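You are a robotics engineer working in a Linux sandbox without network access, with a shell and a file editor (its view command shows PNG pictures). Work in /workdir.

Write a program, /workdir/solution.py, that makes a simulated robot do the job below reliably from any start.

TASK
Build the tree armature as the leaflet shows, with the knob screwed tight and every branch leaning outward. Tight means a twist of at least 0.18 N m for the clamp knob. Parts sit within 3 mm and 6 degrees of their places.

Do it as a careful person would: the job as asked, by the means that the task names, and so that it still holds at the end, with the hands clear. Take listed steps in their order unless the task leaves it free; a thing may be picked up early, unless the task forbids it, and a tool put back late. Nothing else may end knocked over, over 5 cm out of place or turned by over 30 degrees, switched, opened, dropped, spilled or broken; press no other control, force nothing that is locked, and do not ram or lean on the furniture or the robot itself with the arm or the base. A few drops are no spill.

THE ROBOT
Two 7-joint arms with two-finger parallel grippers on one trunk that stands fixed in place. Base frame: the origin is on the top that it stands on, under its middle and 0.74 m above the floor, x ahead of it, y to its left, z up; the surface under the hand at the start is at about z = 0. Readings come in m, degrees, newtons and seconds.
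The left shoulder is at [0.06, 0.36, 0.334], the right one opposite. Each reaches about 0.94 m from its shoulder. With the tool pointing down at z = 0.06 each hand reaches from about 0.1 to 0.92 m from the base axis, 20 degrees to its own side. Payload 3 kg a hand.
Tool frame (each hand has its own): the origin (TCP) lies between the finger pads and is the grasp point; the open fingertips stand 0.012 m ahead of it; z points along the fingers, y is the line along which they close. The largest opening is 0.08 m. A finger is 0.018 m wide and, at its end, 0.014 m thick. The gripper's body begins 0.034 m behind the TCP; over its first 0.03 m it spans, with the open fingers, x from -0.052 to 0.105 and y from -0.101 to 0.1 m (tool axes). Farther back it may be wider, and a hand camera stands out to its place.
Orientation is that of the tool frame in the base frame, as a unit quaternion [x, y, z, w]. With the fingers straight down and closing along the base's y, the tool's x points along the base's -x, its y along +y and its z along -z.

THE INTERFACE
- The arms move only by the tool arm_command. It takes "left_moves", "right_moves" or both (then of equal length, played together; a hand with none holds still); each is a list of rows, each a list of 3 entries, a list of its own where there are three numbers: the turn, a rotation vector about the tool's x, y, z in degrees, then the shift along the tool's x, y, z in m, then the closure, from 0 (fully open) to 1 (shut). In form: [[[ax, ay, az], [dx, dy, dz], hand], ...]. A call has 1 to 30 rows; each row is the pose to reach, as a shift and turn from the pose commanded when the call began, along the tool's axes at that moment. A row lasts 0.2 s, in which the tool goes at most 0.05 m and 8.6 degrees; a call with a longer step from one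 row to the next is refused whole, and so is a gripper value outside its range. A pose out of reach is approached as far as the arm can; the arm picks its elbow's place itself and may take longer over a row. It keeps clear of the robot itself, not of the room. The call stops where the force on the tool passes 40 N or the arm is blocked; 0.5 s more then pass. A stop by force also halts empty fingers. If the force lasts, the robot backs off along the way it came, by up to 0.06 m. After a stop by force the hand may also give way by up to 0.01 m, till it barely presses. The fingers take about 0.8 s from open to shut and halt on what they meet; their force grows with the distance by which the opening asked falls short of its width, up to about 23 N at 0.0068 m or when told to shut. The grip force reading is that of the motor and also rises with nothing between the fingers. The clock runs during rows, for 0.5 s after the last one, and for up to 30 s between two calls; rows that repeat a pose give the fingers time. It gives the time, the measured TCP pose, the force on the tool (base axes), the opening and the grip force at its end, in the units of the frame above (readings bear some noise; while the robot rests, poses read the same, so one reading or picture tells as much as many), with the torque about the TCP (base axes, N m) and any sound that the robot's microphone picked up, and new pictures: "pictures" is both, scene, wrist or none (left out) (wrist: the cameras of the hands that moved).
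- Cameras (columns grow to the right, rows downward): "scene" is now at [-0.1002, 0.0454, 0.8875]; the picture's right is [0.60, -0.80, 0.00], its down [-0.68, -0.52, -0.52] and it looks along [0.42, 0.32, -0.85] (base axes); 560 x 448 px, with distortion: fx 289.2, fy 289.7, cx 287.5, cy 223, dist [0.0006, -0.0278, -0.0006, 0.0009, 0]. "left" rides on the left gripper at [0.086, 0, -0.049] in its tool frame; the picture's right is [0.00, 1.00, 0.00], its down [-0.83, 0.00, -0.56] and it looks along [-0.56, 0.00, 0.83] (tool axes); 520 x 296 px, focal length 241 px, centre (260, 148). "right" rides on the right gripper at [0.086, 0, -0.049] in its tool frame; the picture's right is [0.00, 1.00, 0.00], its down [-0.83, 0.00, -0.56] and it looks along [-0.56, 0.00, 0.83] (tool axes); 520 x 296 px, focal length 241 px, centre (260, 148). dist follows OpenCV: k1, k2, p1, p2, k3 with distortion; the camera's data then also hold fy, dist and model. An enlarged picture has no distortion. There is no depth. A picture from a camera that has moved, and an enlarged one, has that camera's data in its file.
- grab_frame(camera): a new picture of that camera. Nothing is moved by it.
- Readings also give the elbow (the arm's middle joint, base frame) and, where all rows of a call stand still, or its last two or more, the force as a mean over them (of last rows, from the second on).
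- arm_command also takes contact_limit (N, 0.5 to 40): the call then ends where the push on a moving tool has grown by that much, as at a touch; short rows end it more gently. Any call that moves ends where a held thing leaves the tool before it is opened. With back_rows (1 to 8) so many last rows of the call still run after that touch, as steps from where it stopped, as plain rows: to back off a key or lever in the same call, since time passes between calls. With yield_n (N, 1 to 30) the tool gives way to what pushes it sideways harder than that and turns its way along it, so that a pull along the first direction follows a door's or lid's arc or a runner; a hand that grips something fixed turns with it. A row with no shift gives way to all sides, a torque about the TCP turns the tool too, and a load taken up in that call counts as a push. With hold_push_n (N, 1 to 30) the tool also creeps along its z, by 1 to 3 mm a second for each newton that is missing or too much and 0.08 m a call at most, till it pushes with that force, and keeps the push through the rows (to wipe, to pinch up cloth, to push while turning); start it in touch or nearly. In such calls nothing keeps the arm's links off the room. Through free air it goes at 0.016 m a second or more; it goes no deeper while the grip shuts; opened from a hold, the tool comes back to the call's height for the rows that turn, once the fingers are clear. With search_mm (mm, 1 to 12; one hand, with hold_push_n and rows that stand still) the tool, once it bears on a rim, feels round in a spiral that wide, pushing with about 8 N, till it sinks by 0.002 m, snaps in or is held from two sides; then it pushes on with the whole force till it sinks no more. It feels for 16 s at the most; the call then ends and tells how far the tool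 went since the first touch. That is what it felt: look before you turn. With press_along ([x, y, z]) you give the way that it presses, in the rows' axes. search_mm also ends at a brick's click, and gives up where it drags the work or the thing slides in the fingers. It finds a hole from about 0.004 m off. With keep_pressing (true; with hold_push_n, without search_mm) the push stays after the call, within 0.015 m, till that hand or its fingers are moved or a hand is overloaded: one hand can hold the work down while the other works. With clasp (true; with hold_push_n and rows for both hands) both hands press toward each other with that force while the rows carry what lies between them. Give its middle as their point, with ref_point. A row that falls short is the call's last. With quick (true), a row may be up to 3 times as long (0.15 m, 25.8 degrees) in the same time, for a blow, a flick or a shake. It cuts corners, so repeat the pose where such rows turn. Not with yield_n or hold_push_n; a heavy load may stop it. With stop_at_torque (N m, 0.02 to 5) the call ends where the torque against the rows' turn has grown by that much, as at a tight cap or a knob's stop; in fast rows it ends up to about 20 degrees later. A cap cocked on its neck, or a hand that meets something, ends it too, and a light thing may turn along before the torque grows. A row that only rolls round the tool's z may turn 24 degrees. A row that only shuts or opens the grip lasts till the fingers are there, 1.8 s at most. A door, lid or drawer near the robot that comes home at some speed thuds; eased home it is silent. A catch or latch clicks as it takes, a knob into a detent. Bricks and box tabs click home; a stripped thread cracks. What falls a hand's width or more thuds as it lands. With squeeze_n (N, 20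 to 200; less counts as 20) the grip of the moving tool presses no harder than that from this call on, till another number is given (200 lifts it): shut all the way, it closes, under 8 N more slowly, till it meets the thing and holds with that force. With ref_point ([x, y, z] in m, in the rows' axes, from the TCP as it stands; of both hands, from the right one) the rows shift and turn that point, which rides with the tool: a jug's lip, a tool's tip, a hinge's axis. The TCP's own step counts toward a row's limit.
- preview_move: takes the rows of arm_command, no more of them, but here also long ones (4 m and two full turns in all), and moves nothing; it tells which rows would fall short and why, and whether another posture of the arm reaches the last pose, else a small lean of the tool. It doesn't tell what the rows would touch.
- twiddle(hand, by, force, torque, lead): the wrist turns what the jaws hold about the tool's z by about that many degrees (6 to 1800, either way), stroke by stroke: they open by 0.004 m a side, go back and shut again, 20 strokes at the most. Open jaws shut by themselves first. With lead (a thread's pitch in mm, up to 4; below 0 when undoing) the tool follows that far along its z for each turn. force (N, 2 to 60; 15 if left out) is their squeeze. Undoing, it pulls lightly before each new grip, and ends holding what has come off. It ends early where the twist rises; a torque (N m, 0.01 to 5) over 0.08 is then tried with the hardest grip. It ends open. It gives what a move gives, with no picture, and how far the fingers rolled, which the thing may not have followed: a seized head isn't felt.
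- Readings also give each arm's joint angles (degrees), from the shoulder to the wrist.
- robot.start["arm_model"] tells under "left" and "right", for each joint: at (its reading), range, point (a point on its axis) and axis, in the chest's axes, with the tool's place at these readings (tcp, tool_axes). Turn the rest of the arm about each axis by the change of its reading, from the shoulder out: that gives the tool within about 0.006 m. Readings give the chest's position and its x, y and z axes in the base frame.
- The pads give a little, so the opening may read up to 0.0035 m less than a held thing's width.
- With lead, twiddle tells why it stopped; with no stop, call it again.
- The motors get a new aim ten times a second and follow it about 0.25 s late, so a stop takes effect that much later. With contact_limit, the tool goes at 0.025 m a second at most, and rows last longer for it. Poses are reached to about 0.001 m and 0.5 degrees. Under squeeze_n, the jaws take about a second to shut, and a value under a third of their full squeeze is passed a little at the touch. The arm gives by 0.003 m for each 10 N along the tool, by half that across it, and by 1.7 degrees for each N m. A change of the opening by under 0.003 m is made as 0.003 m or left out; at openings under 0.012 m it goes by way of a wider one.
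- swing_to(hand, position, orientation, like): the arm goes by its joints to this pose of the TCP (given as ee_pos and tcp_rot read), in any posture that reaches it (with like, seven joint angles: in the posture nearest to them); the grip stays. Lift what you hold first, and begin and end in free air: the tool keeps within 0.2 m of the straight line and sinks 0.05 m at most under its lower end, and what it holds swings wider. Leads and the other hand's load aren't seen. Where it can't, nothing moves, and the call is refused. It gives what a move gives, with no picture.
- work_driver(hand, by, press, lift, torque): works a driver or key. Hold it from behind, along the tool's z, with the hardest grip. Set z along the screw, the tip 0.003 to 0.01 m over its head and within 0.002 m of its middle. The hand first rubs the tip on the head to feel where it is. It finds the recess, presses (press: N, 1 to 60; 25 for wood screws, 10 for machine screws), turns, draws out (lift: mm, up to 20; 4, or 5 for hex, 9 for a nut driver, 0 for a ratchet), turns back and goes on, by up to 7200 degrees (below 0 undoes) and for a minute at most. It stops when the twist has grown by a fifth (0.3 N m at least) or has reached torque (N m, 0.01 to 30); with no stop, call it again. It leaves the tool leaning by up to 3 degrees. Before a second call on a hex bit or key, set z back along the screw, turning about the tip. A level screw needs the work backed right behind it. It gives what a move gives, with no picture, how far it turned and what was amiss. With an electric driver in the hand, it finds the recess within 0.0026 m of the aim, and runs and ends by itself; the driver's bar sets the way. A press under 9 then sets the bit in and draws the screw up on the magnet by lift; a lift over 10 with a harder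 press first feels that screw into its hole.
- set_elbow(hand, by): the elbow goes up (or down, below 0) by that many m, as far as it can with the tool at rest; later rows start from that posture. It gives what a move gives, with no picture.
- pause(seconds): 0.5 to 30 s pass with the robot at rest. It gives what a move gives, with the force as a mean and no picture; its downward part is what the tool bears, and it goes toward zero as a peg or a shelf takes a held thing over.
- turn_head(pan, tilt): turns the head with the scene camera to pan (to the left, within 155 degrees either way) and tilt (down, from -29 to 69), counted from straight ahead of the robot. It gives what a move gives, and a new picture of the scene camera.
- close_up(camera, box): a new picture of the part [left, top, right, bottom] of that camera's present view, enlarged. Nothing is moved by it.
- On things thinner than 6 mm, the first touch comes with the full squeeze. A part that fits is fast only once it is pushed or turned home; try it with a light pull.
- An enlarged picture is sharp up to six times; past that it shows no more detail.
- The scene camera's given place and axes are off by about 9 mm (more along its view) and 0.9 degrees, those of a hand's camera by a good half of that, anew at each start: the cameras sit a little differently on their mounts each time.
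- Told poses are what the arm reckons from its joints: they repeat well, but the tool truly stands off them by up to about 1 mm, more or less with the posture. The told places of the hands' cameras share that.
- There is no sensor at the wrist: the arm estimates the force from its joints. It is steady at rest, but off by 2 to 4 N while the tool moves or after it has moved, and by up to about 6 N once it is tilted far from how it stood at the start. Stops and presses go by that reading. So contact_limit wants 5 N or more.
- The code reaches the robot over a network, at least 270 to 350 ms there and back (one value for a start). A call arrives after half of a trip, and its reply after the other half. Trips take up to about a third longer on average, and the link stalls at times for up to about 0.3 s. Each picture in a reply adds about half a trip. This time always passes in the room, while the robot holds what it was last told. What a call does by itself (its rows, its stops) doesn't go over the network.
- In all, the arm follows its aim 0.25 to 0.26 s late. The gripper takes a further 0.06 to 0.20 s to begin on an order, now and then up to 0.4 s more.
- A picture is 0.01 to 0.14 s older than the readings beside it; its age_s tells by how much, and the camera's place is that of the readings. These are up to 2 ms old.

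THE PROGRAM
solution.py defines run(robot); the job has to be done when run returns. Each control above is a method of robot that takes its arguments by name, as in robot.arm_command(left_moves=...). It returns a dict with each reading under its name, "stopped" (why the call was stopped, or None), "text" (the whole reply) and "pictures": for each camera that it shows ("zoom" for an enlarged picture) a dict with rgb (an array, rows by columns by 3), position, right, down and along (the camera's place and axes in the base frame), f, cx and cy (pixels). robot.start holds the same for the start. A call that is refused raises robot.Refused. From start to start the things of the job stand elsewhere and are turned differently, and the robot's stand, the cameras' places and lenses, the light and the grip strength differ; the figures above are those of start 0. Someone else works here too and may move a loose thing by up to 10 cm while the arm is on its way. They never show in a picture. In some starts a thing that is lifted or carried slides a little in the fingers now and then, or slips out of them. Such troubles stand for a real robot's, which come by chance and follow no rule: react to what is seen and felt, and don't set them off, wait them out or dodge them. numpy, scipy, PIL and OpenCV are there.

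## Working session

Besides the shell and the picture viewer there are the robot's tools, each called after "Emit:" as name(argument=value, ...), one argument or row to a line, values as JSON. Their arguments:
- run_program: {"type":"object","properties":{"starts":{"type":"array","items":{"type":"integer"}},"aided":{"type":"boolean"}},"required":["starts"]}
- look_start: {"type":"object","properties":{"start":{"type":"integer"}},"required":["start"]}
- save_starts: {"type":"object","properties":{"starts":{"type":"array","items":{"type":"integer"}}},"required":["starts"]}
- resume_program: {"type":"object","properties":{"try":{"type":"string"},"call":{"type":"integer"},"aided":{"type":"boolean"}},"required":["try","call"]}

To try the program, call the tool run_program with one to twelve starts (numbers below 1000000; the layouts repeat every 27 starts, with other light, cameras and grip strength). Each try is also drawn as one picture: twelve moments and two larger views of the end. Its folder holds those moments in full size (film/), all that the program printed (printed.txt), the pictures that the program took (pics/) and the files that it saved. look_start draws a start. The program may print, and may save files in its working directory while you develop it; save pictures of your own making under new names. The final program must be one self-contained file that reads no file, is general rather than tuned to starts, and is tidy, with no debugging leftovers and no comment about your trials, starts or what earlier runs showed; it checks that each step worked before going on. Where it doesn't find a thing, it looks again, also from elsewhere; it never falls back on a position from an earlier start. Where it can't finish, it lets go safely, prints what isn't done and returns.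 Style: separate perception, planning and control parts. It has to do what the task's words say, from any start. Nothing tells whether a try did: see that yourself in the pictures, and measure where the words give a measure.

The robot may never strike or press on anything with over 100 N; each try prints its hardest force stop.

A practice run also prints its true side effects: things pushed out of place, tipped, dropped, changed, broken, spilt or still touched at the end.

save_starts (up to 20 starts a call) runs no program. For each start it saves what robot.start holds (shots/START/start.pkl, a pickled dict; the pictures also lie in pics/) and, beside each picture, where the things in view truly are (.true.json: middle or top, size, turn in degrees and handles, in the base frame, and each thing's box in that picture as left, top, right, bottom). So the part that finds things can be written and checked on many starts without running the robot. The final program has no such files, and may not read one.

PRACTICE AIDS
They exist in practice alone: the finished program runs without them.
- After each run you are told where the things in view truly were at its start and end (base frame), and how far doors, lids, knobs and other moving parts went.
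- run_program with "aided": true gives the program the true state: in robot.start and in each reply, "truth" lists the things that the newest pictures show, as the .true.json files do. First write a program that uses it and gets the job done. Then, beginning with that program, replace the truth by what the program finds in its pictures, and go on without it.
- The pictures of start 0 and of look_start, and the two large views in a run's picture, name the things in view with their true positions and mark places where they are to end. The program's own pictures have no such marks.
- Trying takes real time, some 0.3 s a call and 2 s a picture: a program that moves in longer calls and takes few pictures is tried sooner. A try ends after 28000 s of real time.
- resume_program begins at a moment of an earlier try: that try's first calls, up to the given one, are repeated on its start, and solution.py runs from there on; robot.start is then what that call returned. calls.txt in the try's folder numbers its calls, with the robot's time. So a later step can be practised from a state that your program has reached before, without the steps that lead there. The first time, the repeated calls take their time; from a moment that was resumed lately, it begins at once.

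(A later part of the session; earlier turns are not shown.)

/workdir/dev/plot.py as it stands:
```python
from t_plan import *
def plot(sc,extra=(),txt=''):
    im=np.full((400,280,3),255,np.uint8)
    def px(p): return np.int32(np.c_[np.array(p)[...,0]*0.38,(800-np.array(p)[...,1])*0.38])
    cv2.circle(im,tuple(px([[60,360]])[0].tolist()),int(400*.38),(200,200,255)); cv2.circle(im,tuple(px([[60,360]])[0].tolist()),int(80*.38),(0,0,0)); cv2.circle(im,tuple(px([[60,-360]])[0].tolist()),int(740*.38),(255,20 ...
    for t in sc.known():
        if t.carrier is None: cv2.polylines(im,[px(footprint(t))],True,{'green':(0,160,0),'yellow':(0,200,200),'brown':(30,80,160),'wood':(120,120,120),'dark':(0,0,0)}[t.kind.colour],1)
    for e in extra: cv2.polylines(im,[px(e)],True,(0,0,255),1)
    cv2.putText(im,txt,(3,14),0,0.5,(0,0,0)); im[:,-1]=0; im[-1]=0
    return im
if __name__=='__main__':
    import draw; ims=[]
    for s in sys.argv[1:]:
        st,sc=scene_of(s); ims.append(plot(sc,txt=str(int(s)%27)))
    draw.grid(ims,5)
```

```bash
cd /workdir; cat src/d1_kinematics.py src/d2_planner.py | head -c 29000
```

```text
# ------------------------------------------------------------------ planning

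def angle_about(axis, u, v):
    """The angle that turns u towards v about the axis."""
    return np.arctan2(np.cross(u, v) @ axis, (u * v).sum(-1) - (u @ axis) * (v @ axis))


def two_angles(a, b, u, v, branch):
    """Angles about a and b such that turning u about b, then about a, gives v."""
    ab, normal = a @ b, np.cross(a, b)
    middle = (((v @ a) - ab * (u @ b))[:, None] * a + ((u @ b) - ab * (v @ a))[:, None] * b) / (1 - ab ** 2)
    with np.errstate(invalid='ignore'):
        middle += (branch * np.sqrt((u * u).sum(-1) - (middle * middle).sum(-1)))[:, None] * unit(normal)
    return angle_about(a, middle, v), angle_about(b, u, middle)


def rotate(rotations, vectors):
    return (rotations @ vectors[..., None])[..., 0]


class Kinematics:
    """An arm with a ball shoulder and crossing wrist axes. Joint angles are in degrees."""

    def __init__(self, start, side):
        model = start['arm_model'][side]
        chest = frame(1000 * np.array(start['chest position']), np.array(start['chest axes']).T)
        axes = Rotation.from_matrix(np.array(model['tool_axes']).T).as_matrix()
        self.rest = np.array(model['at'], float)
        self.low, self.high = np.array(model['range'], float).T
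        self.points = apply(chest, 1000 * np.array(model['point']))
        self.axes = unit(np.array(model['axis']) @ chest[:3, :3].T)
        self.tool = chest @ frame(1000 * np.array(model['tcp']), axes)
        self.shoulder = self.points[0]

    def forward(self, postures):
        """Joint points (n, 7, 3), joint axes (n, 7, 3) and tool poses (n, 4, 4) of several postures."""
        angles = np.radians(np.atleast_2d(postures) - self.rest)
        poses = np.tile(np.eye(4), (len(angles), 1, 1))
        joints, axes = [], []
        for axis, point, angle in zip(self.axes, self.points, angles.T):
            joints.append(poses[:, :3, :3] @ point + poses[:, :3, 3])
            axes.append(poses[:, :3, :3] @ axis)
            poses[:, :3, :3] = poses[:, :3, :3] @ spin(axis, angle)
            poses[:, :3, 3] = joints[-1] - poses[:, :3, :3] @ point
        return np.stack(joints, 1), np.stack(axes, 1), poses @ self.tool

    def postures(self, goal):
        """All postures that reach a tool pose, swept over the angle of the last joint."""
        a, (shoulder, _, _, elbow, wrist, _, flange) = self.axes, self.points
        rolls = np.radians(np.arange(self.low[6], self.high[6], 2.0) - self.rest[6])
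        q7, wrist_side, shoulder_side = (g.ravel() for g in np.meshgrid(rolls, (1, -1), (1, -1)))
        change = goal @ inverse(self.tool)
        whole = change[:3, :3] @ spin(a[6], -q7)
        reach = apply(change, flange) + whole @ (wrist - flange) - shoulder
        fore, upper = wrist - elbow, shoulder - elbow
        lengths = np.linalg.norm(fore), np.linalg.norm(upper)
        with np.errstate(invalid='ignore'):
            bend = np.arccos((fore @ fore + upper @ upper - (reach * reach).sum(-1)) / (2 * np.prod(lengths)))
        folded = angle_about(a[3], fore, upper)
        q4 = folded - np.sign(folded) * bend
        back = rotate(whole.transpose(0, 2, 1), -reach)
        q5, q6 = two_angles(a[4], a[5], back, spin(a[3], -q4) @ upper - fore, wrist_side)
        ball = whole @ (spin(a[3], q4) @ spin(a[4], q5) @ spin(a[5], q6)).transpose(0, 2, 1)
        q1, q2 = two_angles(a[0], a[1], np.tile(a[2], (len(q7), 1)), ball @ a[2], shoulder_side)
        last = (spin(a[0], q1) @ spin(a[1], q2)).transpose(0, 2, 1) @ ball
        q3 = angle_about(a[2], a[1], last @ a[1])
        found = np.degrees(np.c_[q1, q2, q3, q4, q5, q6, q7]) + self.rest
        found = (found - self.low) % 360 + self.low
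        return found[((found > self.low + 2) & (found < self.high - 2)).all(1)]

    def strain(self, postures):
        """How awkward postures are: near a joint's limit, twisted, or with the arm or the wrist straight."""
        margin = np.minimum(postures - self.low, self.high - postures)
        margin[:, 3] = np.minimum(2 * margin[:, 3], postures[:, 3] - 30)
        twist = (postures[:, 2] / 60) ** 2 + (postures[:, 4] / 70) ** 2 + np.maximum(1 - np.abs(postures[:, 5]) / 20, 0)
        return 2 * np.maximum(24 / np.maximum(margin, 0.5) - 1, 0).sum(1) + twist

    def roll_axis(self, tool):
        """The axis of the last joint, with the tool in this pose."""
        return (tool @ inverse(self.tool))[:3, :3] @ self.axes[6]


TILTS = (0, 15, -15, 30, -30, 42, 52)
HOVER = 80
COST_LIMIT = 30
TRAVEL_HEIGHT = 305
TABLE = Thing('table', Kind(Shape()), None, np.eye(4))
HEAD_POLE = np.array([(0, 0, z, 70) for z in range(0, 900, 80)])
HAND_BODY = np.array([*((x, y, -45, 11) for x in (-11, 11) for y in range(-90, 91, 12)),
                      *((0, y, z, 25) for y in range(-78, 79, 26) for z in (-65, -90)),
                      (87, 0, -49, 19), (55, 0, -75, 12), (-38, 0, -48, 15), (-37, 0, -63, 16), (-37, 0, -80, 16),
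                      (0, 0, -135, 50), (0, 0, -200, 55), (0, 0, -250, 55)])
FINGER = ((4, 8), (10, 8), (4, 0), (10, 0), (11, -8), (4, -12), (15, -16), (19, -24), (6, -24), (22, -30))


def placed(pose, balls):
    return np.c_[apply(pose, balls[:, :3]), balls[:, 3]]


def hand_balls(tool, opening):
    """Balls (centre and radius) that fill a gripper with its fingers, camera and wrist."""
    fingers = [(x, side * (opening / 2 + out), z, 4) for side in (1, -1) for out, z in FINGER for x in (-5, 5)]
    return placed(tool, np.vstack([fingers, HAND_BODY]))


def link_balls(kinematics, postures):
    """Balls that fill the upper arm and the forearm, for each posture. The wrist bulges towards the other arm."""
    joints, axes, _ = kinematics.forward(postures)
    shoulder, elbow, wrist = joints[:, 0], joints[:, 3], joints[:, 4]
    upper, fore = (axes[:, i] * ((elbow - end) * axes[:, i]).sum(1)[:, None] for i, end in ((2, shoulder), (4, wrist)))
    inward = -np.sign(kinematics.shoulder[1]) * axes[:, 5]
    balls = [(shoulder + 0.5 * upper, 70), (shoulder + 0.85 * upper, 75),
             (elbow + 55 * axes[:, 3], 68), (elbow - 55 * axes[:, 3], 68),
             *((wrist + share * fore, 70) for share in (0, 0.45, 0.65, 0.85)),
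             *((wrist + share * fore + side * inward, 60) for share, side in ((0, 78), (0.15, 70), (0.3, 45)))]
    return np.stack([np.c_[centres, np.full(len(centres), radius)] for centres, radius in balls], 1)


def base_balls(kinematics):
    x, y, z = kinematics.shoulder
    return np.array([(x, y, 50, 95), (x, y, 130, 78), (x, y, 220, 85), (x, y, z, 130)])


def ball_gaps(balls, others):
    """How far each ball is from the nearest of the other balls."""
    return (np.linalg.norm(balls[:, None, :3] - others[:, :3], axis=2) - others[:, 3]).min(1) - balls[:, 3]


def thing_gaps(balls, things):
    """How far each ball is from the nearest of the things."""
    gaps = np.full(len(balls), np.inf)
    for thing in things:
        near = np.linalg.norm(balls[:, :3] - thing.middle, axis=1) < thing.shape.radius + balls[:, 3] + 30
        if near.any():
            gaps[near] = np.minimum(gaps[near], thing.gap(balls[near, :3]))
    return gaps - balls[:, 3]


def lowest(balls):
    return (balls[..., 2] - balls[..., 3]).min(-1)


def farthest(balls):
    return (balls[..., 0] + balls[..., 3]).max(-1)


def crowding(gap, wanted):
    """The price of a gap that is smaller than wanted. It rises steeply where the oversize balls touch."""
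    return np.where(gap > -2, 4 * np.maximum(1 - gap / wanted, 0) ** 2 + 5 * np.maximum(1 - gap, 0) ** 2, np.inf)


def table_grid(xs, ys):
    return level(np.array(list(itertools.product(xs, ys))), 0.0)


def outline_of(points):
    return cv2.convexHull(np.array(points, np.float32)[:, :2].round(1))[:, 0].astype(float)


def footprint(thing):
    """Points along a thing's outline, just above the table."""
    hull = outline_of(thing.corners)
    sides = [np.linspace(a, b, int(np.linalg.norm(b - a) / 12) + 2) for a, b in zip(hull, np.roll(hull, 1, 0))]
    return level(np.vstack(sides), 8)


def turned(seat, step, span=360):
    return [turn(Z, angle) @ seat for angle in range(0, span, step)]


def rough_grips(rod):
    """Grips from above, anywhere along a rod, also aslant and however it leans. It will turn in them."""
    spine, width = apply(rod.pose, rod.kind.inside), rod.kind.grips[0].width
    grips = []
    for point, way in zip(spine, np.gradient(spine, axis=0)):
        yaw = np.degrees(np.arctan2(way[1], way[0]))
        for side, slant, height in itertools.product((0, 180), (0, 20, -20, 40, -40), (3, 15 - width / 2)):
            pose = inverse(rod.pose) @ pointing_down(*point + height * Z, yaw + side + slant)
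            cost = np.linalg.norm(point - rod.middle) / 15 + abs(slant) / 5 + height / 4
            spread = width / 2 + 0.42 * abs(slant)
            grips.append(Grip(pose, width, cost, width + spread + 12, spread))
    return grips


def toppling(part, pose):
    """A pose on the table that is near to a pose. A branch on its back is rolled, so as to fall on its side."""
    if part.kind in (LONG_BRANCH, SHORT_BRANCH) and abs(pose[2, 1]) < 0.4:
        pose = turn(unit(np.cross(pose[:3, 1], Z)), 30) @ pose
    return raised(pose, -apply(pose, part.shape.corners)[:, 2].min())


class Step:
    """A part's way onto its carrier.

    `seats` are its possible final poses in the carrier's frame. It can first touch at
    `entry` above the seat, is sighted from `view` above that and let go at `release`.
    If the seats are `ranked`, the first free one is preferred. If the step is `rough`,
    it doesn't matter how the part is gripped or how it ends.
    """

    def __init__(self, part, carrier, seats, entry, view, release=0, ranked=False, rough=False):
        self.part, self.carrier, self.seats, self.ranked, self.rough = part, carrier, seats, ranked, rough
        self.entry, self.hover, self.release = entry, entry + view, release

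    def pose(self, seat, height):
        return self.carrier.pose @ raised(seat, height)

    def sighting(self, seat, grip):
        """The tool pose from which the camera sees the post past the part, or a hub's socket past the post.

        A branch that is held from the side may hang askew, and keeps its distance from the trunk.
        """
        camera_side, aside = grip.pose[:3, 0], (0, 0, 0)
        if self.carrier.kind is POST and lean(grip.pose) > 120:
            aside = -70 * max(camera_side[2], 0) * unit(camera_side * (1, 1, 0))
        elif self.carrier.kind in (FOUR_WAY_HUB, TWO_WAY_HUB):
            aside = (12, 0, 0) if lean(grip.pose) < 145 else (2, 40, 0) if camera_side[0] < 0 else aside
        return self.pose(seat, self.hover) @ frame(aside) @ grip.pose

    def is_done(self):
        """Whether the part sits in a seat. Its turn counts only where the square fit leaves a choice."""
        errors = (inverse(self.pose(seat, 0)) @ self.part.pose for seat in self.seats)
        return any(np.linalg.norm(error[:3, 3]) < 3 and lean(error) < 6
                   and (self.part.kind.symmetry <= 90 or abs(heading(error)) < 20) for error in errors)

    def landings(self):
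        """Where the part may end if it slips over its place: in a seat, or caught on the post's shoulder."""
        seats = self.seats[:4]
        if self.carrier.kind is POST:
            seats += turned(shift(z=141), 15, self.part.kind.symmetry)
        return [self.carrier.pose @ seat for seat in seats]


def trunk_steps(scene):
    """The leaflet's steps up to the knob, in their order. Each is worked out once the one before it is done."""
    def onto_post(part, height, seats=None):
        release = max(0, 127 - height - part.kind.grips[0].pose[2, 3])
        return Step(part, scene.post, seats or turned(shift(z=height), 90), 153 - height, 50, release)

    yield Step(scene.post, scene.board, turned(shift(z=25), 90), 20, 30)
    for ring, height in zip(scene.rings, (24, 40, 56)):
        yield onto_post(ring, height)
    yield onto_post(scene.lower_hub, 72)
    yield onto_post(scene.spacer, 92)
    crosswise = [seat for seat in turned(shift(z=122), 90) if abs((scene.post.pose @ seat)[1, 0]) > 0.7]
    yield onto_post(scene.upper_hub, 122, crosswise)
    yield Step(scene.knob, scene.post, turned(shift(z=149.4), 30), 3.6, 40)


def branch_steps(branches, hub, radius):
    """The steps that fill a hub's sockets with branches that lean outward, the farthest socket first."""
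    sockets = turned(shift(radius, 0, 3), 360 // len(branches))
    sockets.sort(key=lambda seat: -(hub.pose @ seat)[:3, 0] @ (1, 0.4, 0))
    return [Step(branch, hub, sockets, 17, 30, ranked=True) for branch in branches]


class Route:
    """A hand's way down to a goal: from a lookout at the travelling height by way of a hover."""

    def __init__(self, hand, goal=None, hover=None):
        self.hand, self.goal, self.hover = hand, goal, hover
        self.cost, self.lookout, self.posture, self.grip = np.inf, None, None, None


class Planner:
    """Chooses hands, grips and postures that are within reach and clear of everything."""

    def __init__(self, scene, hands):
        self.scene, self.hands, self.failed = scene, hands, []
        self.fence, self.depth = (-np.inf, np.inf), np.inf
        self.parking, self.surroundings = {}, {hand: HEAD_POLE for hand in hands}
        for hand in hands:
            x, y, _ = hand.kinematics.shoulder
            self.parking[hand] = self.station(hand, pointing_down(x + 290, y + (280 if y > 0 else 30), 340, 180))
        for hand, other in itertools.permutations(hands):
            parked = self.parking[other]
            self.surroundings[hand] = np.vstack([HEAD_POLE, base_balls(other.kinematics), hand_balls(parked.goal, 80),
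                                                 link_balls(other.kinematics, parked.posture)[0]])

    def fence_in(self):
        """Notes the room that the job's things take up. Beside it stand others, behind the leaflet is a wall."""
        corners = np.vstack([thing.corners for thing in self.scene.known()])
        self.fence = corners[:, 1].min() - 40, corners[:, 1].max() + 40
        self.depth = corners[:, 0].max() + (110 if self.scene.leaflet.pose is None else 15)

    def overstep(self, hand, postures, margin=0):
        """How far an arm or its load is too low or too far out for travelling, in each posture."""
        body = hand_balls(np.eye(4), 80)
        if hand.load:
            corners = apply(hand.load.local, hand.load.shape.corners)
            body = np.vstack([body, np.c_[corners, np.zeros(len(corners))]])
        tools = hand.kinematics.forward(postures)[2]
        balls = np.hstack([[placed(tool, body) for tool in tools], link_balls(hand.kinematics, postures)])
        return np.maximum(np.maximum(TRAVEL_HEIGHT - 25 - lowest(balls), farthest(balls) - self.depth) + margin, 0)

    def can_swing(self, hand, posture):
        overstep = self.overstep(hand, np.linspace(hand.posture, posture, 20))
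        return overstep.max() < overstep[-1] + 5

    def stepping_stones(self, hand, end):
        """Poses and postures that lead to a posture, each with the arm drawn in and up as far as need be."""
        for posture in np.linspace(hand.posture, end, 7)[:-1]:
            postures = np.linspace(posture, np.r_[posture[0], -20, posture[2], 105, posture[4:]], 20)
            stone = postures[self.overstep(hand, postures, 40).argmin()]
            yield hand.kinematics.forward(stone)[2][0], stone

    def aloof(self, position):
        """The position moved out to a distance from the shoulders that leaves the arms room."""
        for hand in self.hands:
            outward = (position - hand.kinematics.shoulder) * (1, 1, 0)
            position = position + unit(outward) * max(0, 320 - np.linalg.norm(outward))
        return position

    def lookout(self, hand, pose, posture, hang):
        """The pose from which a hand travels: high up, with the wrist turned away from its limits."""
        arm, hang = hand.kinematics, max(hang, pose[2, 3] - lowest(hand_balls(pose, 80)))
        position = self.aloof(np.r_[pose[:2, 3], max(pose[2, 3], TRAVEL_HEIGHT + hang)])
        easing = np.clip(posture[6], arm.low[6] + 60, arm.high[6] - 60) - posture[6]
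        return frame(position) @ turn(Z, easing * arm.roll_axis(pose)[2]) @ frame(rotation=pose[:3, :3])

    def stance(self, hand, pose, opening, things, before=None):
        """The cost of a tool pose, and the best posture for it that is akin to the one before."""
        arm, robot, balls = hand.kinematics, self.surroundings[hand], hand_balls(pose, opening)
        cost = 2.5 * crowding(ball_gaps(balls, np.vstack([robot, base_balls(arm)])).min(), 30)
        cost += crowding(thing_gaps(balls, things).min(), 10) + crowding(self.depth - farthest(balls), 20)
        if np.isinf(cost) or lowest(balls) < 1 or not len(postures := arm.postures(pose)):
            return np.inf, None
        across = balls[balls[:, 2] < 150, 1]
        cost += (np.abs(across - np.clip(across, *self.fence)).max(initial=0) / 40) ** 2
        strain = arm.strain(postures) + (0 if before is None else (((postures - before) / 150) ** 2).sum(1))
        order = strain.argsort()[:30]
        links = link_balls(arm, postures[order]).reshape(-1, 4)
        gaps = np.min([ball_gaps(links, robot), thing_gaps(links, things), self.depth - farthest(links[:, None])], 0)
        strain = strain[order] + crowding(gaps.reshape(len(order), -1).min(1), 40)
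        return cost + strain.min() / 2, postures[order[strain.argmin()]]

    def route(self, hand, goal, hover, opening, part=None, load=np.zeros((0, 3))):
        """Rates the way to a tool pose, with a load's points in the tool's frame, and picks the first posture."""
        route, things = Route(hand, goal, hover), self.scene.known(part)
        total = sum(COST_LIMIT for failed in self.failed if failed.hand is hand
                    and np.abs(difference(failed.goal, goal)).max() < 10)

        def way():
            yield from (goal, hover)
            hang = hover[2, 3] - apply(hover, load)[:, 2].min(initial=hover[2, 3])
            route.lookout = self.lookout(hand, hover, route.posture, hang)
            yield from (between(hover, route.lookout, 0.5), route.lookout)

        for pose in way():
            cost, route.posture = self.stance(hand, pose, opening, things, route.posture)
            total += cost
            if np.isinf(total):
                return route
        balls = np.vstack([hand_balls(np.eye(4), opening), np.c_[load, np.zeros(len(load))]])
        swept = [placed(pose, balls) for pose in between(hover, route.lookout, np.linspace(0, 1, 14))]
        route.cost = float(total + crowding(thing_gaps(np.vstack(swept), things).min(), 8))
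        return route

    def station(self, hand, pose):
        return self.route(hand, pose, pose, 80, hand.load)

    def reluctance(self, hand):
        """The price of using a hand that is parked or loaded."""
        return 2 * hand.is_near(self.parking[hand].goal) + 8 * (hand.load is not None)

    def overlooking(self, point, yaw):
        """The best route to a pose from which a camera looks down on a point from one side."""
        pose = pointing_down(*point[:2], TRAVEL_HEIGHT + 15, yaw) @ shift(x=50) @ turn(Y, 15)
        pose[:3, 3] = self.aloof(np.minimum(pose[:3, 3], (520, np.inf, np.inf)))
        routes = [self.station(hand, pose) for hand in self.hands]
        return min(routes, key=lambda route: route.cost + self.reluctance(route.hand))

    def placing(self, hand, grip, step):
        """The best free seat for a part that is held by this grip, and the route to it."""
        best, load = (None, Route(hand)), apply(inverse(grip.pose), step.part.shape.samples[::5, 0])
        for rank, seat in enumerate(self.scene.free(step.carrier, step.seats, step.part)):
            route = self.route(hand, step.pose(seat, step.release) @ grip.pose, step.sighting(seat, grip),
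                               opening_for(grip.width), step.part, load)
            route.cost += 5 * (step.ranked and rank > 0)
            if route.cost < best[1].cost:
                best = seat, route
        return best

    def brushing(self, goal, hover, opening):
        """The price of what a hand comes close to on its straight way from a hover to a goal."""
        balls, things = hand_balls(goal, opening), self.scene.known()
        if lowest(balls) < 1 or thing_gaps(balls, things).min() < -1:
            return np.inf
        rise = np.r_[hover[:3, 3] - goal[:3, 3], 0]
        swept = np.vstack([balls + share * rise for share in np.linspace(0, 1, 11)])
        return crowding(thing_gaps(swept, things).min(), 3) / 2

    def picking(self, part, onward=None, tilts=TILTS, least=COST_LIMIT, rough=False):
        """The best route to a grip on a part, or None; `onward` rates what a hand then has to do."""
        grips = rough_grips(part) if rough else part.kind.grips
        grips = [grip.variant(tilt, narrow) for grip in grips for tilt in tilts for narrow in (False, True)]
        best = None
        for grip in sorted(grips, key=lambda grip: grip.cost):
            goal = part.pose @ grip.pose
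            hover = frame(HOVER * unit(Z - goal[2, 1] * goal[:3, 1])) @ goal
            if grip.cost > least or lean(goal) < 115:
                continue
            price = grip.cost + 10 * goal[2, 1] ** 2 + self.brushing(goal, hover, grip.opening)
            for hand in self.hands if price < least else ():
                route = self.route(hand, goal, hover, grip.opening, part)
                route.grip = grip
                cost = price + route.cost + 1.5 * (not hand.is_near(hover))
                if cost < least and onward:
                    cost += onward(hand, grip)
                if cost < least:
                    best, least = route, cost
        return best

    def delivering(self, step):
        """The best seat for a step's part as it is held now, and the route to it."""
        hand = step.part.carrier
        return self.placing(hand, Grip(inverse(step.part.local), hand.load_width), step)

    def carrying(self, step):
        """Rates a hand and a grip by how well they bring a step's part to its seat."""
        return lambda hand, grip: self.placing(hand, grip, step)[1].cost

    def dragging(self):
        """How to drag the board to where both arms reach it well: its lane, its shift and the
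        parts in the way. None if there is nothing to be gained."""
        board, (left, right) = self.scene.board, (hand.kinematics.shoulder for hand in self.hands)
        outlines = {thing: footprint(thing) for thing in self.scene.known(board) if not thing.carrier}
        shifts = table_grid(range(-260, 261, 10), range(-260, 261, 10))
        cramped = 400 - np.linalg.norm((board.pose[:3, 3] + shifts - left)[:, :2], axis=1)
        stretched = np.linalg.norm((board.pose[:3, 3] + shifts - right)[:, :2], axis=1) - 730
        costs = (np.maximum([cramped, stretched], 0) ** 2).sum(0) / 30 ** 2 + (shifts ** 2).sum(1) / 180 ** 2
        best, least = None, costs[len(costs) // 2] - 2
        for cost, offset in sorted(zip(costs, shifts), key=first):
            if cost > least:
                break
            swept = Shape().prism(outline_of([*board.corners, *(board.corners + offset)]), 0, 20, edges=())
            lane, in_the_way = Thing('lane', Kind(swept), None, np.eye(4)), []
            for thing, points in outlines.items():
                if lane.gap(points).min() < min(12, board.gap(points).min() - 0.5):
                    in_the_way.append(thing)
                    cost += 1.3 if thing.kind.grips else np.inf
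                else:
                    cost += (max(25 - board.gap(points - offset).min(), 0) / 18) ** 2
            if cost < least:
                best, least = (lane, offset, in_the_way), cost
        return best

    def pushing(self, hand, grip, offset):
        """Rates a grip for dragging the board. Along the pads, the socket would slide."""
        board = self.scene.board
        goal = frame(offset) @ board.pose @ grip.pose
        sliding = (unit(offset) @ goal[:3, 0]) ** 2
        return self.route(hand, goal, raised(goal, HOVER), grip.opening, board).cost + 3 * sliding

    def setting_down(self, part, *keep_clear, rough=False):
        """The step that puts a part on a free place among the job's things; if rough, to topple there."""
        spots = table_grid(range(160, 521, 20), range(0, 721, 20))
        room = np.min([thing.gap(spots + 8 * Z) for thing in [*self.scene.known(part), *keep_clear]], axis=0)
        room = np.minimum(room - part.shape.radius, 60)
        for hand in self.hands:
            room = np.minimum(room, np.linalg.norm((spots - hand.kinematics.shoulder)[:, :2], axis=1) / 3 - 50)
        pose = part.likely[0] if part.carrier in self.hands else part.pose
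        rest = toppling(part, pose) if rough else part.kind.resting(pose)
        rest = shift(*-apply(rest, part.shape.middle)[:2]) @ rest
        worth, seats = room - np.linalg.norm(spots - part.middle, axis=1) / (90 if rough else 30), []
        for _ in range(4):
            best = spots[worth.argmax()]
            if room[worth.argmax()] > 10:
                seats += [frame(best) @ seat for seat in turned(rest, 90 if lean(rest) < 45 else 45)]
            worth[np.linalg.norm(spots - best, axis=1) < 120] = -np.inf
        return Step(part, TABLE, seats, 0, HOVER, release=8, rough=rough)

    def relaying(self, part, onward):
        """The step that lays a part down anew, such that it can then be gripped for its way onward."""
        anywhere = self.setting_down(part)
        for least in (18, COST_LIMIT) if self.picking(part, self.carrying(anywhere)) else ():
            for seat in anywhere.seats:
                step, pose, part.pose = Step(part, TABLE, [seat], 0, HOVER, release=8), part.pose, seat
                handy = self.picking(part, onward, least=least)
                part.pose = pose
                if handy and self.picking(part, self.carrying(step)):
                    return step
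        return None

    def shelving(self, branch):
        """The step that stands a fallen branch in the holder again, where it can be gripped from above."""
        def room(seat):
            return min(other.gap(apply(holder.pose @ seat, branch.kind.inside)).min() for other in others)

        holder, others = self.scene.holder, self.scene.known(branch, self.scene.holder)
        slots = self.scene.free(holder, SLOTS, branch)
        seats = [slot @ turn(Z, angle) for slot in slots[:1] + slots[1:][-1:] for angle in range(0, 360, 90)]
        step = Step(branch, holder, [seat for seat in seats if room(seat) > 20], 17, 30)
        return step if self.picking(branch, self.carrying(step)) or self.relaying(branch, self.carrying(step)) else None

    def freeing(self, rod):
        """The step that takes a rod out of an awkward place, by any grip."""
        step = self.setting_down(rod, rough=True)
        return step if self.picking(rod, self.carrying(step), rough=True) else None

    def clearing(self, part):
        """The step that moves the nearest loose neighbour of a part to a free place."""
        loose = [thing for thing in self.scene.small_parts if thing.carrier is None and thing is not part]
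        for thing in sorted(loose, key=lambda thing: distance(thing.pose, part.pose)):
            if distance(thing.pose, part.pose) < 200:
                step = self.setting_down(thing, part)
                if self.picking(thing, self.carrying(step)):
                    return step
        return None
```

```bash
cd /workdir; cat src/c2_scene.py src/e_control.py
```

```text
def best_fit(view, kind, guess, slack, others, pivot=None):
    """Fits a loose thing; where its outline hides its turn, every turn is tried."""
    pivot = frame(apply(guess, kind.shape.middle)) if pivot is None else pivot
    if (kind not in RINGS and kind is not SPACER) or lean(guess) > 45:
        return fit([view], kind.shape, guess, slack, others, pivot)
    slack = np.r_[slack[:5], 6]
    matches = [fit([view], kind.shape, guess @ turn(Z, angle), slack, others, pivot) for angle in range(0, 90, 15)]
    return max(matches, key=lambda match: match.support)


def sightings_of(views, thing, slack, others, most):
    """Fits a thing in the views that show it best, and gives the sightings and their support."""
    def merit(view):
        shown = len(visible_samples(view, thing.shape, thing.pose, others)[0])
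        return shown * view.scale(thing.middle) * unit(view.pose[:3, 3] - thing.middle)[2]

    merits = np.array([merit(view) for view in views])
    chosen = [views[i] for i in np.argsort(-merits)[:most] if merits[i] > 0.2 * merits.max()]
    sightings = [(view, thing, best_fit(view, thing.kind, thing.pose, slack, others)) for view in chosen]
    sightings.sort(key=lambda sighting: -sighting[2].support)
    support = np.mean([match.support for _, _, match in sightings[:2]] or 0)
    return [s for s in sightings if s[2].support > 0.4 and distance(s[2].pose, sightings[0][2].pose) < 25], support


class Scene:
    """The things of the job, and where they are believed to be. What is `put_off` is not looked for."""

    def __init__(self):
        self.board, self.holder = Thing('board', BOARD), Thing('holder', HOLDER)
        self.leaflet, self.spacer, self.knob = Thing('leaflet', LEAFLET), Thing('spacer', SPACER), Thing('knob', KNOB)
        self.rings = [Thing(f'{size} ring', kind) for size, kind in zip(('large', 'medium', 'small'), RINGS)]
        self.lower_hub, self.upper_hub = Thing('four-way hub', FOUR_WAY_HUB), Thing('two-way hub', TWO_WAY_HUB)
        self.post = Thing('post', POST, self.holder, shift(116.3, -8.5, 5))
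        slots = [slot @ shift(y=-0.5) @ turn(Z, 90) @ turn(Y, 3) for slot in SLOTS]
        self.long_branches = [Thing('long branch', LONG_BRANCH, self.holder, slot) for slot in slots[:4]]
        self.short_branches = [Thing('short branch', SHORT_BRANCH, self.holder, slot) for slot in slots[4:]]
        self.small_parts = [*self.rings, self.lower_hub, self.upper_hub, self.spacer, self.knob]
        self.branches = self.long_branches + self.short_branches
        self.things = [self.board, self.leaflet, self.holder, *self.small_parts, self.post, *self.branches]
        self.put_off = set()

    def known(self, *without):
        return [thing for thing in self.things if thing.pose is not None and thing not in without]

    def missing(self):
        return [thing for thing in self.things if thing.local is None and thing not in self.put_off]

    def free(self, carrier, seats, part):
        """Those of a carrier's seats that no other part has taken."""
        taken = [thing.local for thing in self.known(part) if thing.carrier is carrier]
        return [seat for seat in seats if all(distance(seat, other) > 5 for other in taken)]

    def group(self, base):
        """A thing with all that it carries: the members, and their joint shape."""
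        members, shape = [thing for thing in self.things if thing.rides_on(base)], Shape()
        for member in members:
            shape.join(member.shape, inverse(base.pose) @ member.pose)
        return members, shape

    def identify(self, views, thing, least, error=3, most=4):
        """Finds a missing thing on the table, apart from the known ones. Gives its sightings, if any."""
        best, best_worth, others = [], 0, self.known(thing)
        free = [(score, pose) for score, pose in spot(views, thing.kind, others, 12)
                if all(other.gap([pose[:3, 3] + 8 * Z])[0] > 6 for other in others)]
        for score, pose in free[:4]:
            if score + 1 > best_worth:
                thing.pose = pose
                sightings, support = sightings_of(views, thing, error * ON_TABLE, self.known(thing), most)
                if support > least and score + support > best_worth:
                    best, best_worth = sightings, score + support
        thing.pose = best[0][2].pose if best else None
        if best and any(other.carrier is thing for other in self.things):
            self.orient(views, thing)
            best, _ = sightings_of(views, thing, ON_TABLE, self.known(thing), most)
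        return best

    def orient(self, views, base):
        """Tells by what a thing carries which way round it stands."""
        members, shape = self.group(base)
        matches = [fit(views, shape, pose, (6, 2, 0, 0, 0, 1), self.known(*members), pose)
                   for pose in (base.pose @ turn(Z, angle) for angle in range(0, 360, base.kind.symmetry))]
        base.pose = max(matches, key=lambda match: match.support).pose

    def doubt(self, views, part, pose):
        """What speaks against a fallen part's pose: its colour, its place, or that it was missed there."""
        others, kind = self.known(part), part.kind
        inside, outline = apply(pose, kind.inside), apply(pose, part.shape.samples[:, 0])
        coloured = np.sort([view.sample(view.colour(kind.colour), inside[None]).mean() for view in views])
        sunken = np.min([other.gap(inside) for other in others if other is not self.post], axis=0) < -1
        floating = min(outline[:, 2].min(), *(other.gap(outline).min() for other in others))
        strayed = np.linalg.norm((pose - part.missed_at[0])[:2, 3])
        return (0.4 * max(0.7 - coloured[-2:].mean(), 0) + 0.4 * sunken.mean() + max(strayed - 200, 0) / 2000
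                + max(floating - 3, -outline[:, 2].min() - 2, 0) / 40 + 0.04 * (kind.settled(pose) is None)
                + 0.08 * min(sum(distance(pose, missed) < 8 for missed in part.missed_at), 2))

    def weigh(self, views, part, guess):
        """The best pose of a fallen part round a guess, after its worth."""
        rated = [(match.support * (match.count > 0.4 * len(part.shape.samples)) - self.doubt(views, part, match.pose),
                  match.pose) for match in free_fits(views, part.kind, guess, self.known(part))]
        return max(rated, key=first)

    def recover(self, views, part, least):
        """Finds a part that has fallen or been moved, however and on whatever it lies."""
        others, kind, near = self.known(part), part.kind, part.missed_at[0][:3, 3]
        guesses = part.likely + part.missed_at
        for rest, ground in itertools.product(kind.rests, (0, 22)):
            guesses += [pose for _, pose in spot_outline(views, kind.shape, raised(rest, ground), near, others)]
        if part in self.small_parts:
            guesses += [pose @ turn(Z, angle) for _, pose in spot(views, kind, others, 2) for angle in (0, 45)]
        else:
            guesses += spot_rod(views, kind, near, others)
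        rated = sorted((self.weigh(views, part, pose) for pose in guesses), key=first)
        rated += [self.weigh(views, part, pose) for _, pose in rated[-3:]]
        best, pose = max(rated, key=first)
        if best > least:
            part.pose, part.views = pose, list(views)
            part.likely = [pose for worth, pose in sorted(rated, key=first)[-8:] if worth > best - 0.2]

    def reconsider(self, view, part):
        """Weighs the likely poses of a fallen part again, with one more view."""
        part.views.append(view)
        rivals = [pose for pose in part.likely if np.linalg.norm(apply(pose, part.shape.middle) - part.middle) < 30]
        _, part.pose = max((self.weigh(part.views, part, pose) for pose in [part.pose, *rivals]), key=first)

    def calibrate(self, views):
        """Finds all things in views from all round, and corrects the cameras' mounts by them."""
        for camera in {view.camera for view in views}:
            camera.white = table_colour([view for view in views if view.camera is camera])
        sightings = self.identify(views, self.board, 0.4, error=6, most=8)
        if sightings:
            adjust(sightings, [self.board])
            sightings, _ = sightings_of(views, self.board, 2 * ON_TABLE, [], 8)
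        sightings += self.find(views, 0.4)
        sure = [sighting for sighting in sightings if sighting[1] is not self.leaflet]
        if sure:
            adjust(sure, self.known())

    def find(self, views, least):
        """Looks for the missing things, and gives the sightings of those that stand as at first."""
        sightings = []
        for thing in self.missing():
            if not thing.missed_at or thing in (self.board, self.holder):
                sightings += self.identify(views, thing, least)
            elif len(views) > 2:
                self.recover(views, thing, least)
        return sightings

    def shows(self, view, thing):
        return len(visible_samples(view, thing.shape, thing.pose, self.known(thing))[0]) >= 30

    def refit(self, view, thing, slack, pivot=None, whole=False):
        """Corrects a thing's pose from a view, and tells whether the view bears it out."""
        members, shape = self.group(thing) if whole else ([thing], thing.shape)
        others, best, least = self.known(*members), None, 0
        for widening in (1, 2, 4):
            if thing is thing.root and not whole:
                match = best_fit(view, thing.kind, thing.pose, widening * slack, others, pivot)
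            else:
                match = fit([view], shape, thing.pose, widening * slack, others, pivot)
            if match.support > SURE and match.support - 0.08 * widening > least:
                best, least = match.pose, match.support - 0.08 * widening
            if least > 0.65:
                break
        if best is not None:
            thing.pose = best
        return best is not None

    def verify(self, view, thing):
        """Refits a thing with the freedom that its way of standing leaves it.

        The fit of a seated thing begins within the play of its seat, lest errors add up.
        """
        if thing.carrier is None:
            if thing.views:
                self.reconsider(view, thing)
            settled = thing.kind.settled(thing.pose)
            if settled is None:
                return self.refit(view, thing, SEATED_SLACK)
            thing.pose = settled
            return self.refit(view, thing, STANDING_SLACK, whole=thing is self.holder)
        thing.local = thing.seat @ nudge(np.clip(difference(thing.seat, thing.local), -PLAY, PLAY))
        if thing is self.post:
            return self.refit(view, thing, POST_SLACK, thing.pose @ shift(z=20), whole=True)
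        return self.refit(view, thing, SEATED_SLACK)


# ------------------------------------------------------------------- control

class Trouble(Exception):
    """Something didn't go as planned."""


class Blocked(Trouble):
    """An arm has met something, or the end of its reach."""


class Link:
    """The connection to the robot, with its latest readings. A refusal is told like a stop."""

    REFUSED = 'the call was refused'

    def __init__(self, robot):
        self.robot, self.reading = robot, robot.start

    def call(self, control, **arguments):
        try:
            reply = getattr(self.robot, control)(**arguments)
        except self.robot.Refused:
            reply = dict(self.robot.pause(seconds=0.5), stopped=self.REFUSED)
        if 'left_ee_pos' in reply:
            self.reading = reply
        return reply


class Hand:
    """One arm with its gripper and camera. `aim` is the pose that it was last told to reach."""

    def __init__(self, link, side):
        self.link, self.side = link, side
        self.kinematics = Kinematics(link.reading, side)
        self.camera = Camera(link.reading['pictures'][side], self.pose)
        self.aim, self.asked_opening = self.pose, 80
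        self.load, self.load_width = None, 0

    @property
    def pose(self):
        position, rotation = (self.link.reading[self.side + name] for name in ('_ee_pos', '_tcp_rot'))
        return frame(1000 * np.array(position), Rotation.from_quat(rotation).as_matrix())

    @property
    def opening(self):
        return 1000 * self.link.reading[self.side + '_grip_width']

    @property
    def posture(self):
        return np.array(self.link.reading[self.side + '_joint angles'])

    @property
    def hang(self):
        """How far the load hangs below the fingers."""
        return self.pose[2, 3] - self.load.corners[:, 2].min() if self.load else 0

    def is_near(self, pose, reach=60, angle=35):
        away = difference(self.pose, pose)
        return np.linalg.norm(away[:3]) < reach and np.linalg.norm(away[3:]) < angle

    def order(self, control, goal, **arguments):
        """Calls a control that is to end at a goal, and gives the reason if it was stopped."""
        stopped = self.link.call(control, **arguments).get('stopped')
        self.aim = goal if not stopped and self.is_near(goal, 3.5, 2) else self.pose
        if self.load and self.opening < self.load_width - 4:
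            part, self.load = self.load, None
            part.lose()
            raise Trouble(f'the {part.name} has slipped out of the {self.side} hand')
        return stopped

    def rows(self, path):
        steps = [difference(self.aim, pose) for pose in path]
        rows = [[step[3:].tolist(), (step[:3] / 1000).tolist(), 1 - self.asked_opening / 80] for step in steps]
        return {self.side + '_moves': rows}

    def can_follow(self, path):
        return 'fall short' not in self.link.call('preview_move', **self.rows(path))['text']

    def play(self, path, **options):
        return self.order('arm_command', path[-1], **self.rows(path), **options)

    def line(self, goal, stride):
        move = difference(self.aim, goal)
        count = int(max(np.linalg.norm(move[:3]) / stride, np.linalg.norm(move[3:]) / 7)) + 1
        return list(between(self.aim, goal, np.linspace(0, 1, min(count, 28) + 1)[1:]))

    def glide(self, goal, reach=5, angle=3):
        """Goes straight through free air, and comes to rest near the goal."""
        stopped = self.play(self.line(goal, 35) + [goal] * 2)
        if stopped or not self.is_near(goal, reach, angle):
            raise Blocked(f'the {self.side} hand did not get through: {stopped or "out of reach"}')

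    def feel(self, goal, force=8):
        """Goes slowly, till it is there or meets something."""
        return self.play(self.line(goal, 5) + [goal], contact_limit=force)

    def hop(self, goal, posture):
        """Goes by the joints, and tells whether it could."""
        stopped = self.order('swing_to', goal, hand=self.side, position=(goal[:3, 3] / 1000).tolist(),
                             orientation=Rotation.from_matrix(goal[:3, :3]).as_quat().tolist(), like=posture.tolist())
        if stopped not in (None, Link.REFUSED):
            raise Blocked(f'the {self.side} arm did not get through: {stopped}')
        return not stopped

    def raise_elbow(self):
        if abs(self.posture[2]) > 30:
            self.order('set_elbow', self.aim, hand=self.side, by=0.3)

    def set_jaws(self, opening):
        self.asked_opening = float(min(opening, 80))
        self.play([self.aim] * 3)

    def grasp(self, part, grip):
        """Shuts the jaws, and tells whether they have met something of the part's width."""
        self.set_jaws(0)
        if not -4.5 < self.opening - grip.width < 2.5 + grip.spread:
            return False
        part.missed_at, part.likely, part.views = [], [part.pose], []
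        part.hand_to(self)
        self.load, self.load_width = part, min(self.opening, grip.width)
        return True

    def release(self, carrier, seat):
        """Leaves the load in a seat, and draws the fingers back and up."""
        part, self.load = self.load, None
        part.put(carrier, seat)
        self.set_jaws(opening_for(self.opening + 1))
        if lean(self.aim) < 145:
            self.glide(self.aim @ shift(z=-20))
        self.glide(raised(self.aim, HOVER))

    def back_off(self):
        """Frees empty fingers of whatever they have shut on, and rises from among the things."""
        if not self.load and self.asked_opening == 0:
            self.set_jaws(self.opening + 15)
        if self.pose[2, 3] < TRAVEL_HEIGHT - 50:
            self.glide(raised(self.pose, HOVER), HOVER, 30)

    def screw(self, degrees, lead, torque):
        """Turns what is between the jaws clockwise, and tells whether it reached the torque."""
        stopped = self.order('twiddle', self.aim, hand=self.side, by=degrees, lead=lead, torque=torque)
        self.aim, self.asked_opening = self.pose, self.opening
        return 'torque asked' in (stopped or '')

    def look(self, points=None):
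        """Takes a picture without distortion, enlarged round the points if any are given."""
        reply = self.link.call('close_up', camera=self.side, box=self.camera.box(self.pose, points))
        if 'zoom' not in reply.get('pictures', ()):
            raise Trouble(f'the {self.side} camera gave no picture')
        return View(reply['pictures']['zoom'], self.camera, self.pose, self.opening)
```

```bash
cd /workdir; cat dev/logwrap.py; cat dev/t_mock.py
```

```text
# ---- development wrapper (not part of the final program)
import pickle as _pickle, traceback as _tb, time as _time
np.set_printoptions(precision=1, suppress=True, linewidth=200)
class _Log:
    def __init__(s, robot):
        s._r = robot; s.start = robot.start; s.Refused = robot.Refused; s._f = open('log.pkl', 'wb'); s._t = open('trace.txt', 'w'); s.n = -1; s.clock = 0; s._w('start', {}, robot.start)
    def say(s, *a): print('%d %.0fs' % (s.n, s.clock), *a, file=s._t, flush=True)
    def _w(s, name, kw, r):
        if name != 'fit': s.n += 1
        if isinstance(r, dict):
            s.clock = r.get('clock', s.clock)
            r = dict(r); r['pictures'] = {k: dict(p, rgb=cv2.imencode('.png', p['rgb'], [cv2.IMWRITE_PNG_COMPRESSION, 1])[1]) for k, p in (r.get('pictures') or {}).items()}
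        _pickle.dump((name, kw, r), s._f); s._f.flush()
    def __getattr__(s, name):
        def call(**kw):
            try: r = getattr(s._r, name)(**kw)
            except s.Refused as e:
                s._w(name, kw, str(e)); s.say('REFUSED', name, e); raise
            s._w(name, kw, r)
            if r.get('stopped') and not kw.get('contact_limit'): s.say('STOPPED', name, r['stopped'][:150])
            if name == 'set_elbow': s.say('  elbow', np.array(r[kw['hand'] + '_joint angles']))
            if 'fall short' in r['text']: s.say('  preview', r['text'][:200])
            for line in r['text'].split('\n'):
                if any(w in line for w in ('thud', 'click', 'crack', 'sound', 'leant')): s.say('SOUND', line[:120])
            return r
        return call
def _hook(cls, name, after):
    f = getattr(cls, name)
    def g(*a, **k):
        try: r = f(*a, **k)
        except Trouble as e:
            if not getattr(e, 'told', 0): _L.say('TROUBLE', name, e); e.told = 1
            raise
        after(r, *a, **k); return r
    setattr(cls, name, g)
def _state(h): r = h.link.reading; return 'at %s F %s w %.1f' % (h.pose[:3, 3], np.array(r[h.side + '_contact_force']), h.opening)
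def _install():
    fit0 = fit; last = []
    def fit1(*a, **k): m = fit0(*a, **k); last.append(m); return m
    globals()['fit'] = fit1
    refit0 = Scene.refit
    def refit1(s, view, thing, slack, pivot=None, whole=False):
        before = thing.pose; snap = [t.pose for t in s.things]; last.clear()
        ok = refit0(s, view, thing, slack, pivot, whole); m = max(last, key=lambda m: m.support); p = before if pivot is None else pivot
        _L._w('fit', dict(n=view.n, mount=view.camera.mount, white=view.camera.white, tool=view.tool, opening=view.opening, poses=snap, thing=s.things.index(thing), slack=slack, pivot=pivot, whole=whole,
                          members=[i for i, t in enumerate(s.things) if (t.rides_on(thing) if whole else t is thing)], result=m.pose, support=m.support, held=isinstance(thing.carrier, Hand)), None)
        _L.say('  fit', 'held' if isinstance(thing.carrier, Hand) else '', thing.name, '%.2f/%d' % (m.support, m.count), difference(p, m.pose @ inverse(before) @ p), 'at', m.pose[:3, 3], '' if ok else 'FAILED'); return ok
    Scene.refit = refit1
    def looked(v, h, *a, **k): v.n = _L.n; v.opening = h.opening
    _hook(Hand, 'look', looked)
    _hook(Hand, 'glide', lambda r, h, g, *a, **k: np.abs(difference(h.pose, g)).max() > 0.6 and _L.say('  glide err', difference(g, h.pose)))
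    _hook(Hand, 'feel', lambda r, h, g, *a, **k: _L.say('  feel err', difference(g, h.pose), _state(h), (r or '')[:60]))
    _hook(Hand, 'hop', lambda r, h, g, q: np.abs(q - h.link.reading[h.side + '_joint angles']).max() > 12 and _L.say('  swing', q, h.link.reading[h.side + '_joint angles']))
    _hook(Hand, 'screw', lambda r, h, *a, **k: _L.say('  screw', r, _state(h), h.link.reading['stopped']))
    _hook(Job, 'reach', lambda r, j, p, *a, **k: _L.say('REACH', p.name, r.hand.side, 'tilt %.0f yaw %.0f cost %.1f' % (180 - lean(r.goal), heading(r.goal), r.cost), np.array(r.hand.link.reading[r.hand.side + '_joint angles'])))
    _hook(Hand, 'grasp', lambda r, h, *a: _L.say('  grip', r, _state(h), h.link.reading[h.side + '_gripper_force']))
    _hook(Job, 'insert', lambda r, j, h, st, seat, *a: _L.say('INSERT', st.part.name, r, a, 'tilt %.0f' % (180 - lean(h.pose)), difference(st.pose(seat, st.release), st.part.pose)))
    _hook(Hand, 'order', lambda *a, **k: None)
    _hook(Job, 'take', lambda *a, **k: None)
    _hook(Job, 'search', lambda r, j, *a, **k: None)
    _hook(Job, 'tighten', lambda r, j: _L.say('TIGHT', j.scene.knob.local[:3, 3]))
    _hook(Job, 'make_room', lambda r, j, p, *a: _L.say('MADE ROOM', p.name))
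    _hook(Job, 'follow', lambda r, j, ro: r or _L.say('NOWAY', ro.hand.side, ro.cost, ro.goal is not None and ro.goal[:3, 3]))
    _hook(Job, 'mount', lambda r, j, st: _L.say('MOUNTED', st.part.name, 'wall %.0f' % (_time.time() - _T0)))
    _hook(Scene, 'find', lambda r, s, v, *a: v and _L.say('FIND', [(t.name[:9], t.pose[:2, 3].round()) for t in dict.fromkeys(x[1] for x in r) if t.pose is not None], 'missing', [t.name for t in s.missing()]))
    recover0 = Scene.recover
    def recover1(s, views, part, least):
        snap = [t.pose for t in s.things]; last.clear(); t0 = _time.time(); recover0(s, views, part, least)
        _L._w('fit', dict(n=-1, recover=_L.n, views=[(v.n, v.camera.mount, v.camera.white, v.tool, v.opening) for v in views], poses=snap, thing=s.things.index(part), likely=part.likely, missed=part.missed_at, result=part.pose, least=least), None)
        top = sorted(last, key=lambda m: -m.support)[:4]
        _L.say('RECOVER', part.name, len(views), part.pose is not None and '%s lean %.0f' % (part.middle, lean(part.pose)), ['%.2f/%d %s' % (m.support, m.count, apply(m.pose, part.shape.middle).round()) for m in top], '%.0fs' % (_time.time() - t0))
    Scene.recover = recover1
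    def drop(h, when):
        key = (h.load.name, when) if h.load else None
        if key in _DROPS:
            _DROPS.remove(key); _L.say('INJECTED DROP', key, h.load.middle)
            for c in (1 - min(h.opening + 25, 80) / 80, 1): h.link.call('arm_command', **{h.side + '_moves': [[[0, 0, 0], [0, 0, 0], c]] * 3})
            h.play([h.aim])
    swing0, load0 = Job.swing, Job.sight_load
    def swing1(j, ro): r = swing0(j, ro); drop(ro.hand, 'arrive'); return r
    _hook(Hand, 'raise_elbow', lambda r, h: drop(h, 'high'))
    _hook(Planner, 'can_swing', lambda r, p, h, q: r or _L.say('  no direct swing', h.side, h.posture, q, p.overstep(h, np.linspace(h.posture, q, 10))))
    def load1(j, h): drop(h, 'hover'); return load0(j, h)
    Job.swing, Job.sight_load = swing1, load1
    glide0 = Hand.glide
    def glide1(h, g, *a):
        lifting = h.load is not None and getattr(h, 'fresh', 0); h.fresh = 0
        if lifting and (h.load.name, 'low') in _DROPS: glide0(h, raised(h.aim, 40)); drop(h, 'low')
        r = glide0(h, g, *a)
        if lifting and (h.load.name, 'side') in _DROPS:
            a = _RNG.uniform(0, 6.3); glide0(h, shift(9 * np.cos(a), 9 * np.sin(a), _RNG.uniform(-30, 20)) @ h.aim @ turn(Y, _RNG.uniform(-8, 8))); drop(h, 'side')
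        if lifting: drop(h, 'lift')
        return r
    Hand.glide = glide1
    _hook(Hand, 'grasp', lambda r, h, *a: setattr(h, 'fresh', r))
    _hook(Job, 'set_down', lambda r, j, st: _L.say('SET DOWN', st.part.name, st.part.pose is not None and st.part.middle))
    _hook(Scene, 'verify', lambda r, s, v, t: t.views and _L.say('  verified', t.name, r, t.middle, 'lean %.0f' % lean(t.pose)))
_PLANS = {}
_DROPS = []
_RANDOM = [(['post'], ['side', 'none']), (['long branch'], ['side']), (['short branch'], ['side', 'side', 'high'])]
_run = run
def run(robot):
    global _L, _T0, _RNG
    _T0 = _time.time(); _L = _Log(robot); _install()
    _DROPS.extend(_PLANS.get(int(round(abs(sum(robot.start['right_ee_pos']) + 2 * sum(robot.start['left_ee_pos'])) * 200)), []))
    _RNG = _rng = np.random.default_rng(int(abs(sum(robot.start['right_ee_pos']) + 2 * sum(robot.start['left_ee_pos'])) * 1e4))
    for _names, _whens in _RANDOM: _DROPS.append((str(_rng.choice(_names)), str(_rng.choice(_whens))))
    _L.say('PLAN', _DROPS)
    try: _run(_L)
    except Exception: _L.say(_tb.format_exc()); print(_tb.format_exc()[-100:])
    print('clock %.0f wall %.0f calls %d' % (_L.clock, _time.time() - _T0, _L.n))
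from plot import *
import k,draw
class Fake:
    class Refused(Exception): pass
    def __init__(s,st): s.start=dict(st); s.st=dict(st); s.n=0
    def put(s,h,p):
        s.st=dict(s.st); s.st[h+'_ee_pos']=list(p[:3,3]/1000); s.st[h+'_tcp_rot']=list(Rotation.from_matrix(p[:3,:3]).as_quat()); s.st['stopped']=None
    def arm_command(s,**kw):
        for h in('left','right'):
            if h+'_moves' in kw:
                r=kw[h+'_moves']; assert len(r)<=30 or print('rows',len(r)) is None
                s.put(h,tool(s.st,h)@nudge(np.r_[1000*np.array(r[-1][1]),r[-1][0]])); s.st[h+'_grip_width']=max(0.08*(1-r[-1][2]),s.w/1000 if r[-1][2]==1 else 0)
        return s.st
    def swing_to(s,hand,position,orientation,like):
        s.put(hand,frame(1000*np.array(position),Rotation.from_quat(orientation).as_matrix())); s.st[hand+'_joint angles']=like; s.sw=max(getattr(s,'sw',0),abs(like[2])); return s.st
    def preview_move(s,**kw): return dict(text="")
    def set_elbow(s,**kw): return s.st
    def twiddle(s,**kw): return dict(s.st,stopped='torque asked')
ims=[]
for s in sys.argv[1:]:
    t0=time.time(); st,sc=scene_of(s); st['pictures']=pickle.load(open('/workdir/shots/3/start.pkl','rb'))['pictures']
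    F=Fake(st); F.w=0; job=Job(F); job.scene.__dict__.update(sc.__dict__); job.survey=job.planner.fence_in
    k.Hand.look=lambda s,p=None:1; k.Scene.refit=lambda *a,**kw:True; k.Scene.shows=lambda *a:True
    out=[]; pl=job.planner
    def reach(part,*a,_f=job.reach,**kw):
        r=_f(part,*a,**kw); F.w=r.grip.width; out.append(" %s:%s%.0f%s/%.1f"%(part.name[:3],r.hand.side[0],180-lean(r.goal),"b" if r.grip.pose[0,0]<0 and "branch" in part.name else "",r.cost)); return r
    def fetch(step,_f=job.fetch):
        h,seat=_f(step); out.append('>%.1f'%pl.placing(h,Grip(inverse(step.part.local),h.opening),step)[1].cost)
        if step.part.kind is POST: ims.append(plot(job.scene,txt=str(int(s)%27)))
        return h,seat
    job.reach=reach; job.fetch=fetch
    try: job.build()
    except Trouble as e: out.append(' FAIL %s'%e)
    print(int(s)%27,job.scene.board.pose[:2,3],''.join(out),'%.0fs swivel %.0f'%(time.time()-t0,F.sw),flush=True)
draw.grid(ims,5)
```

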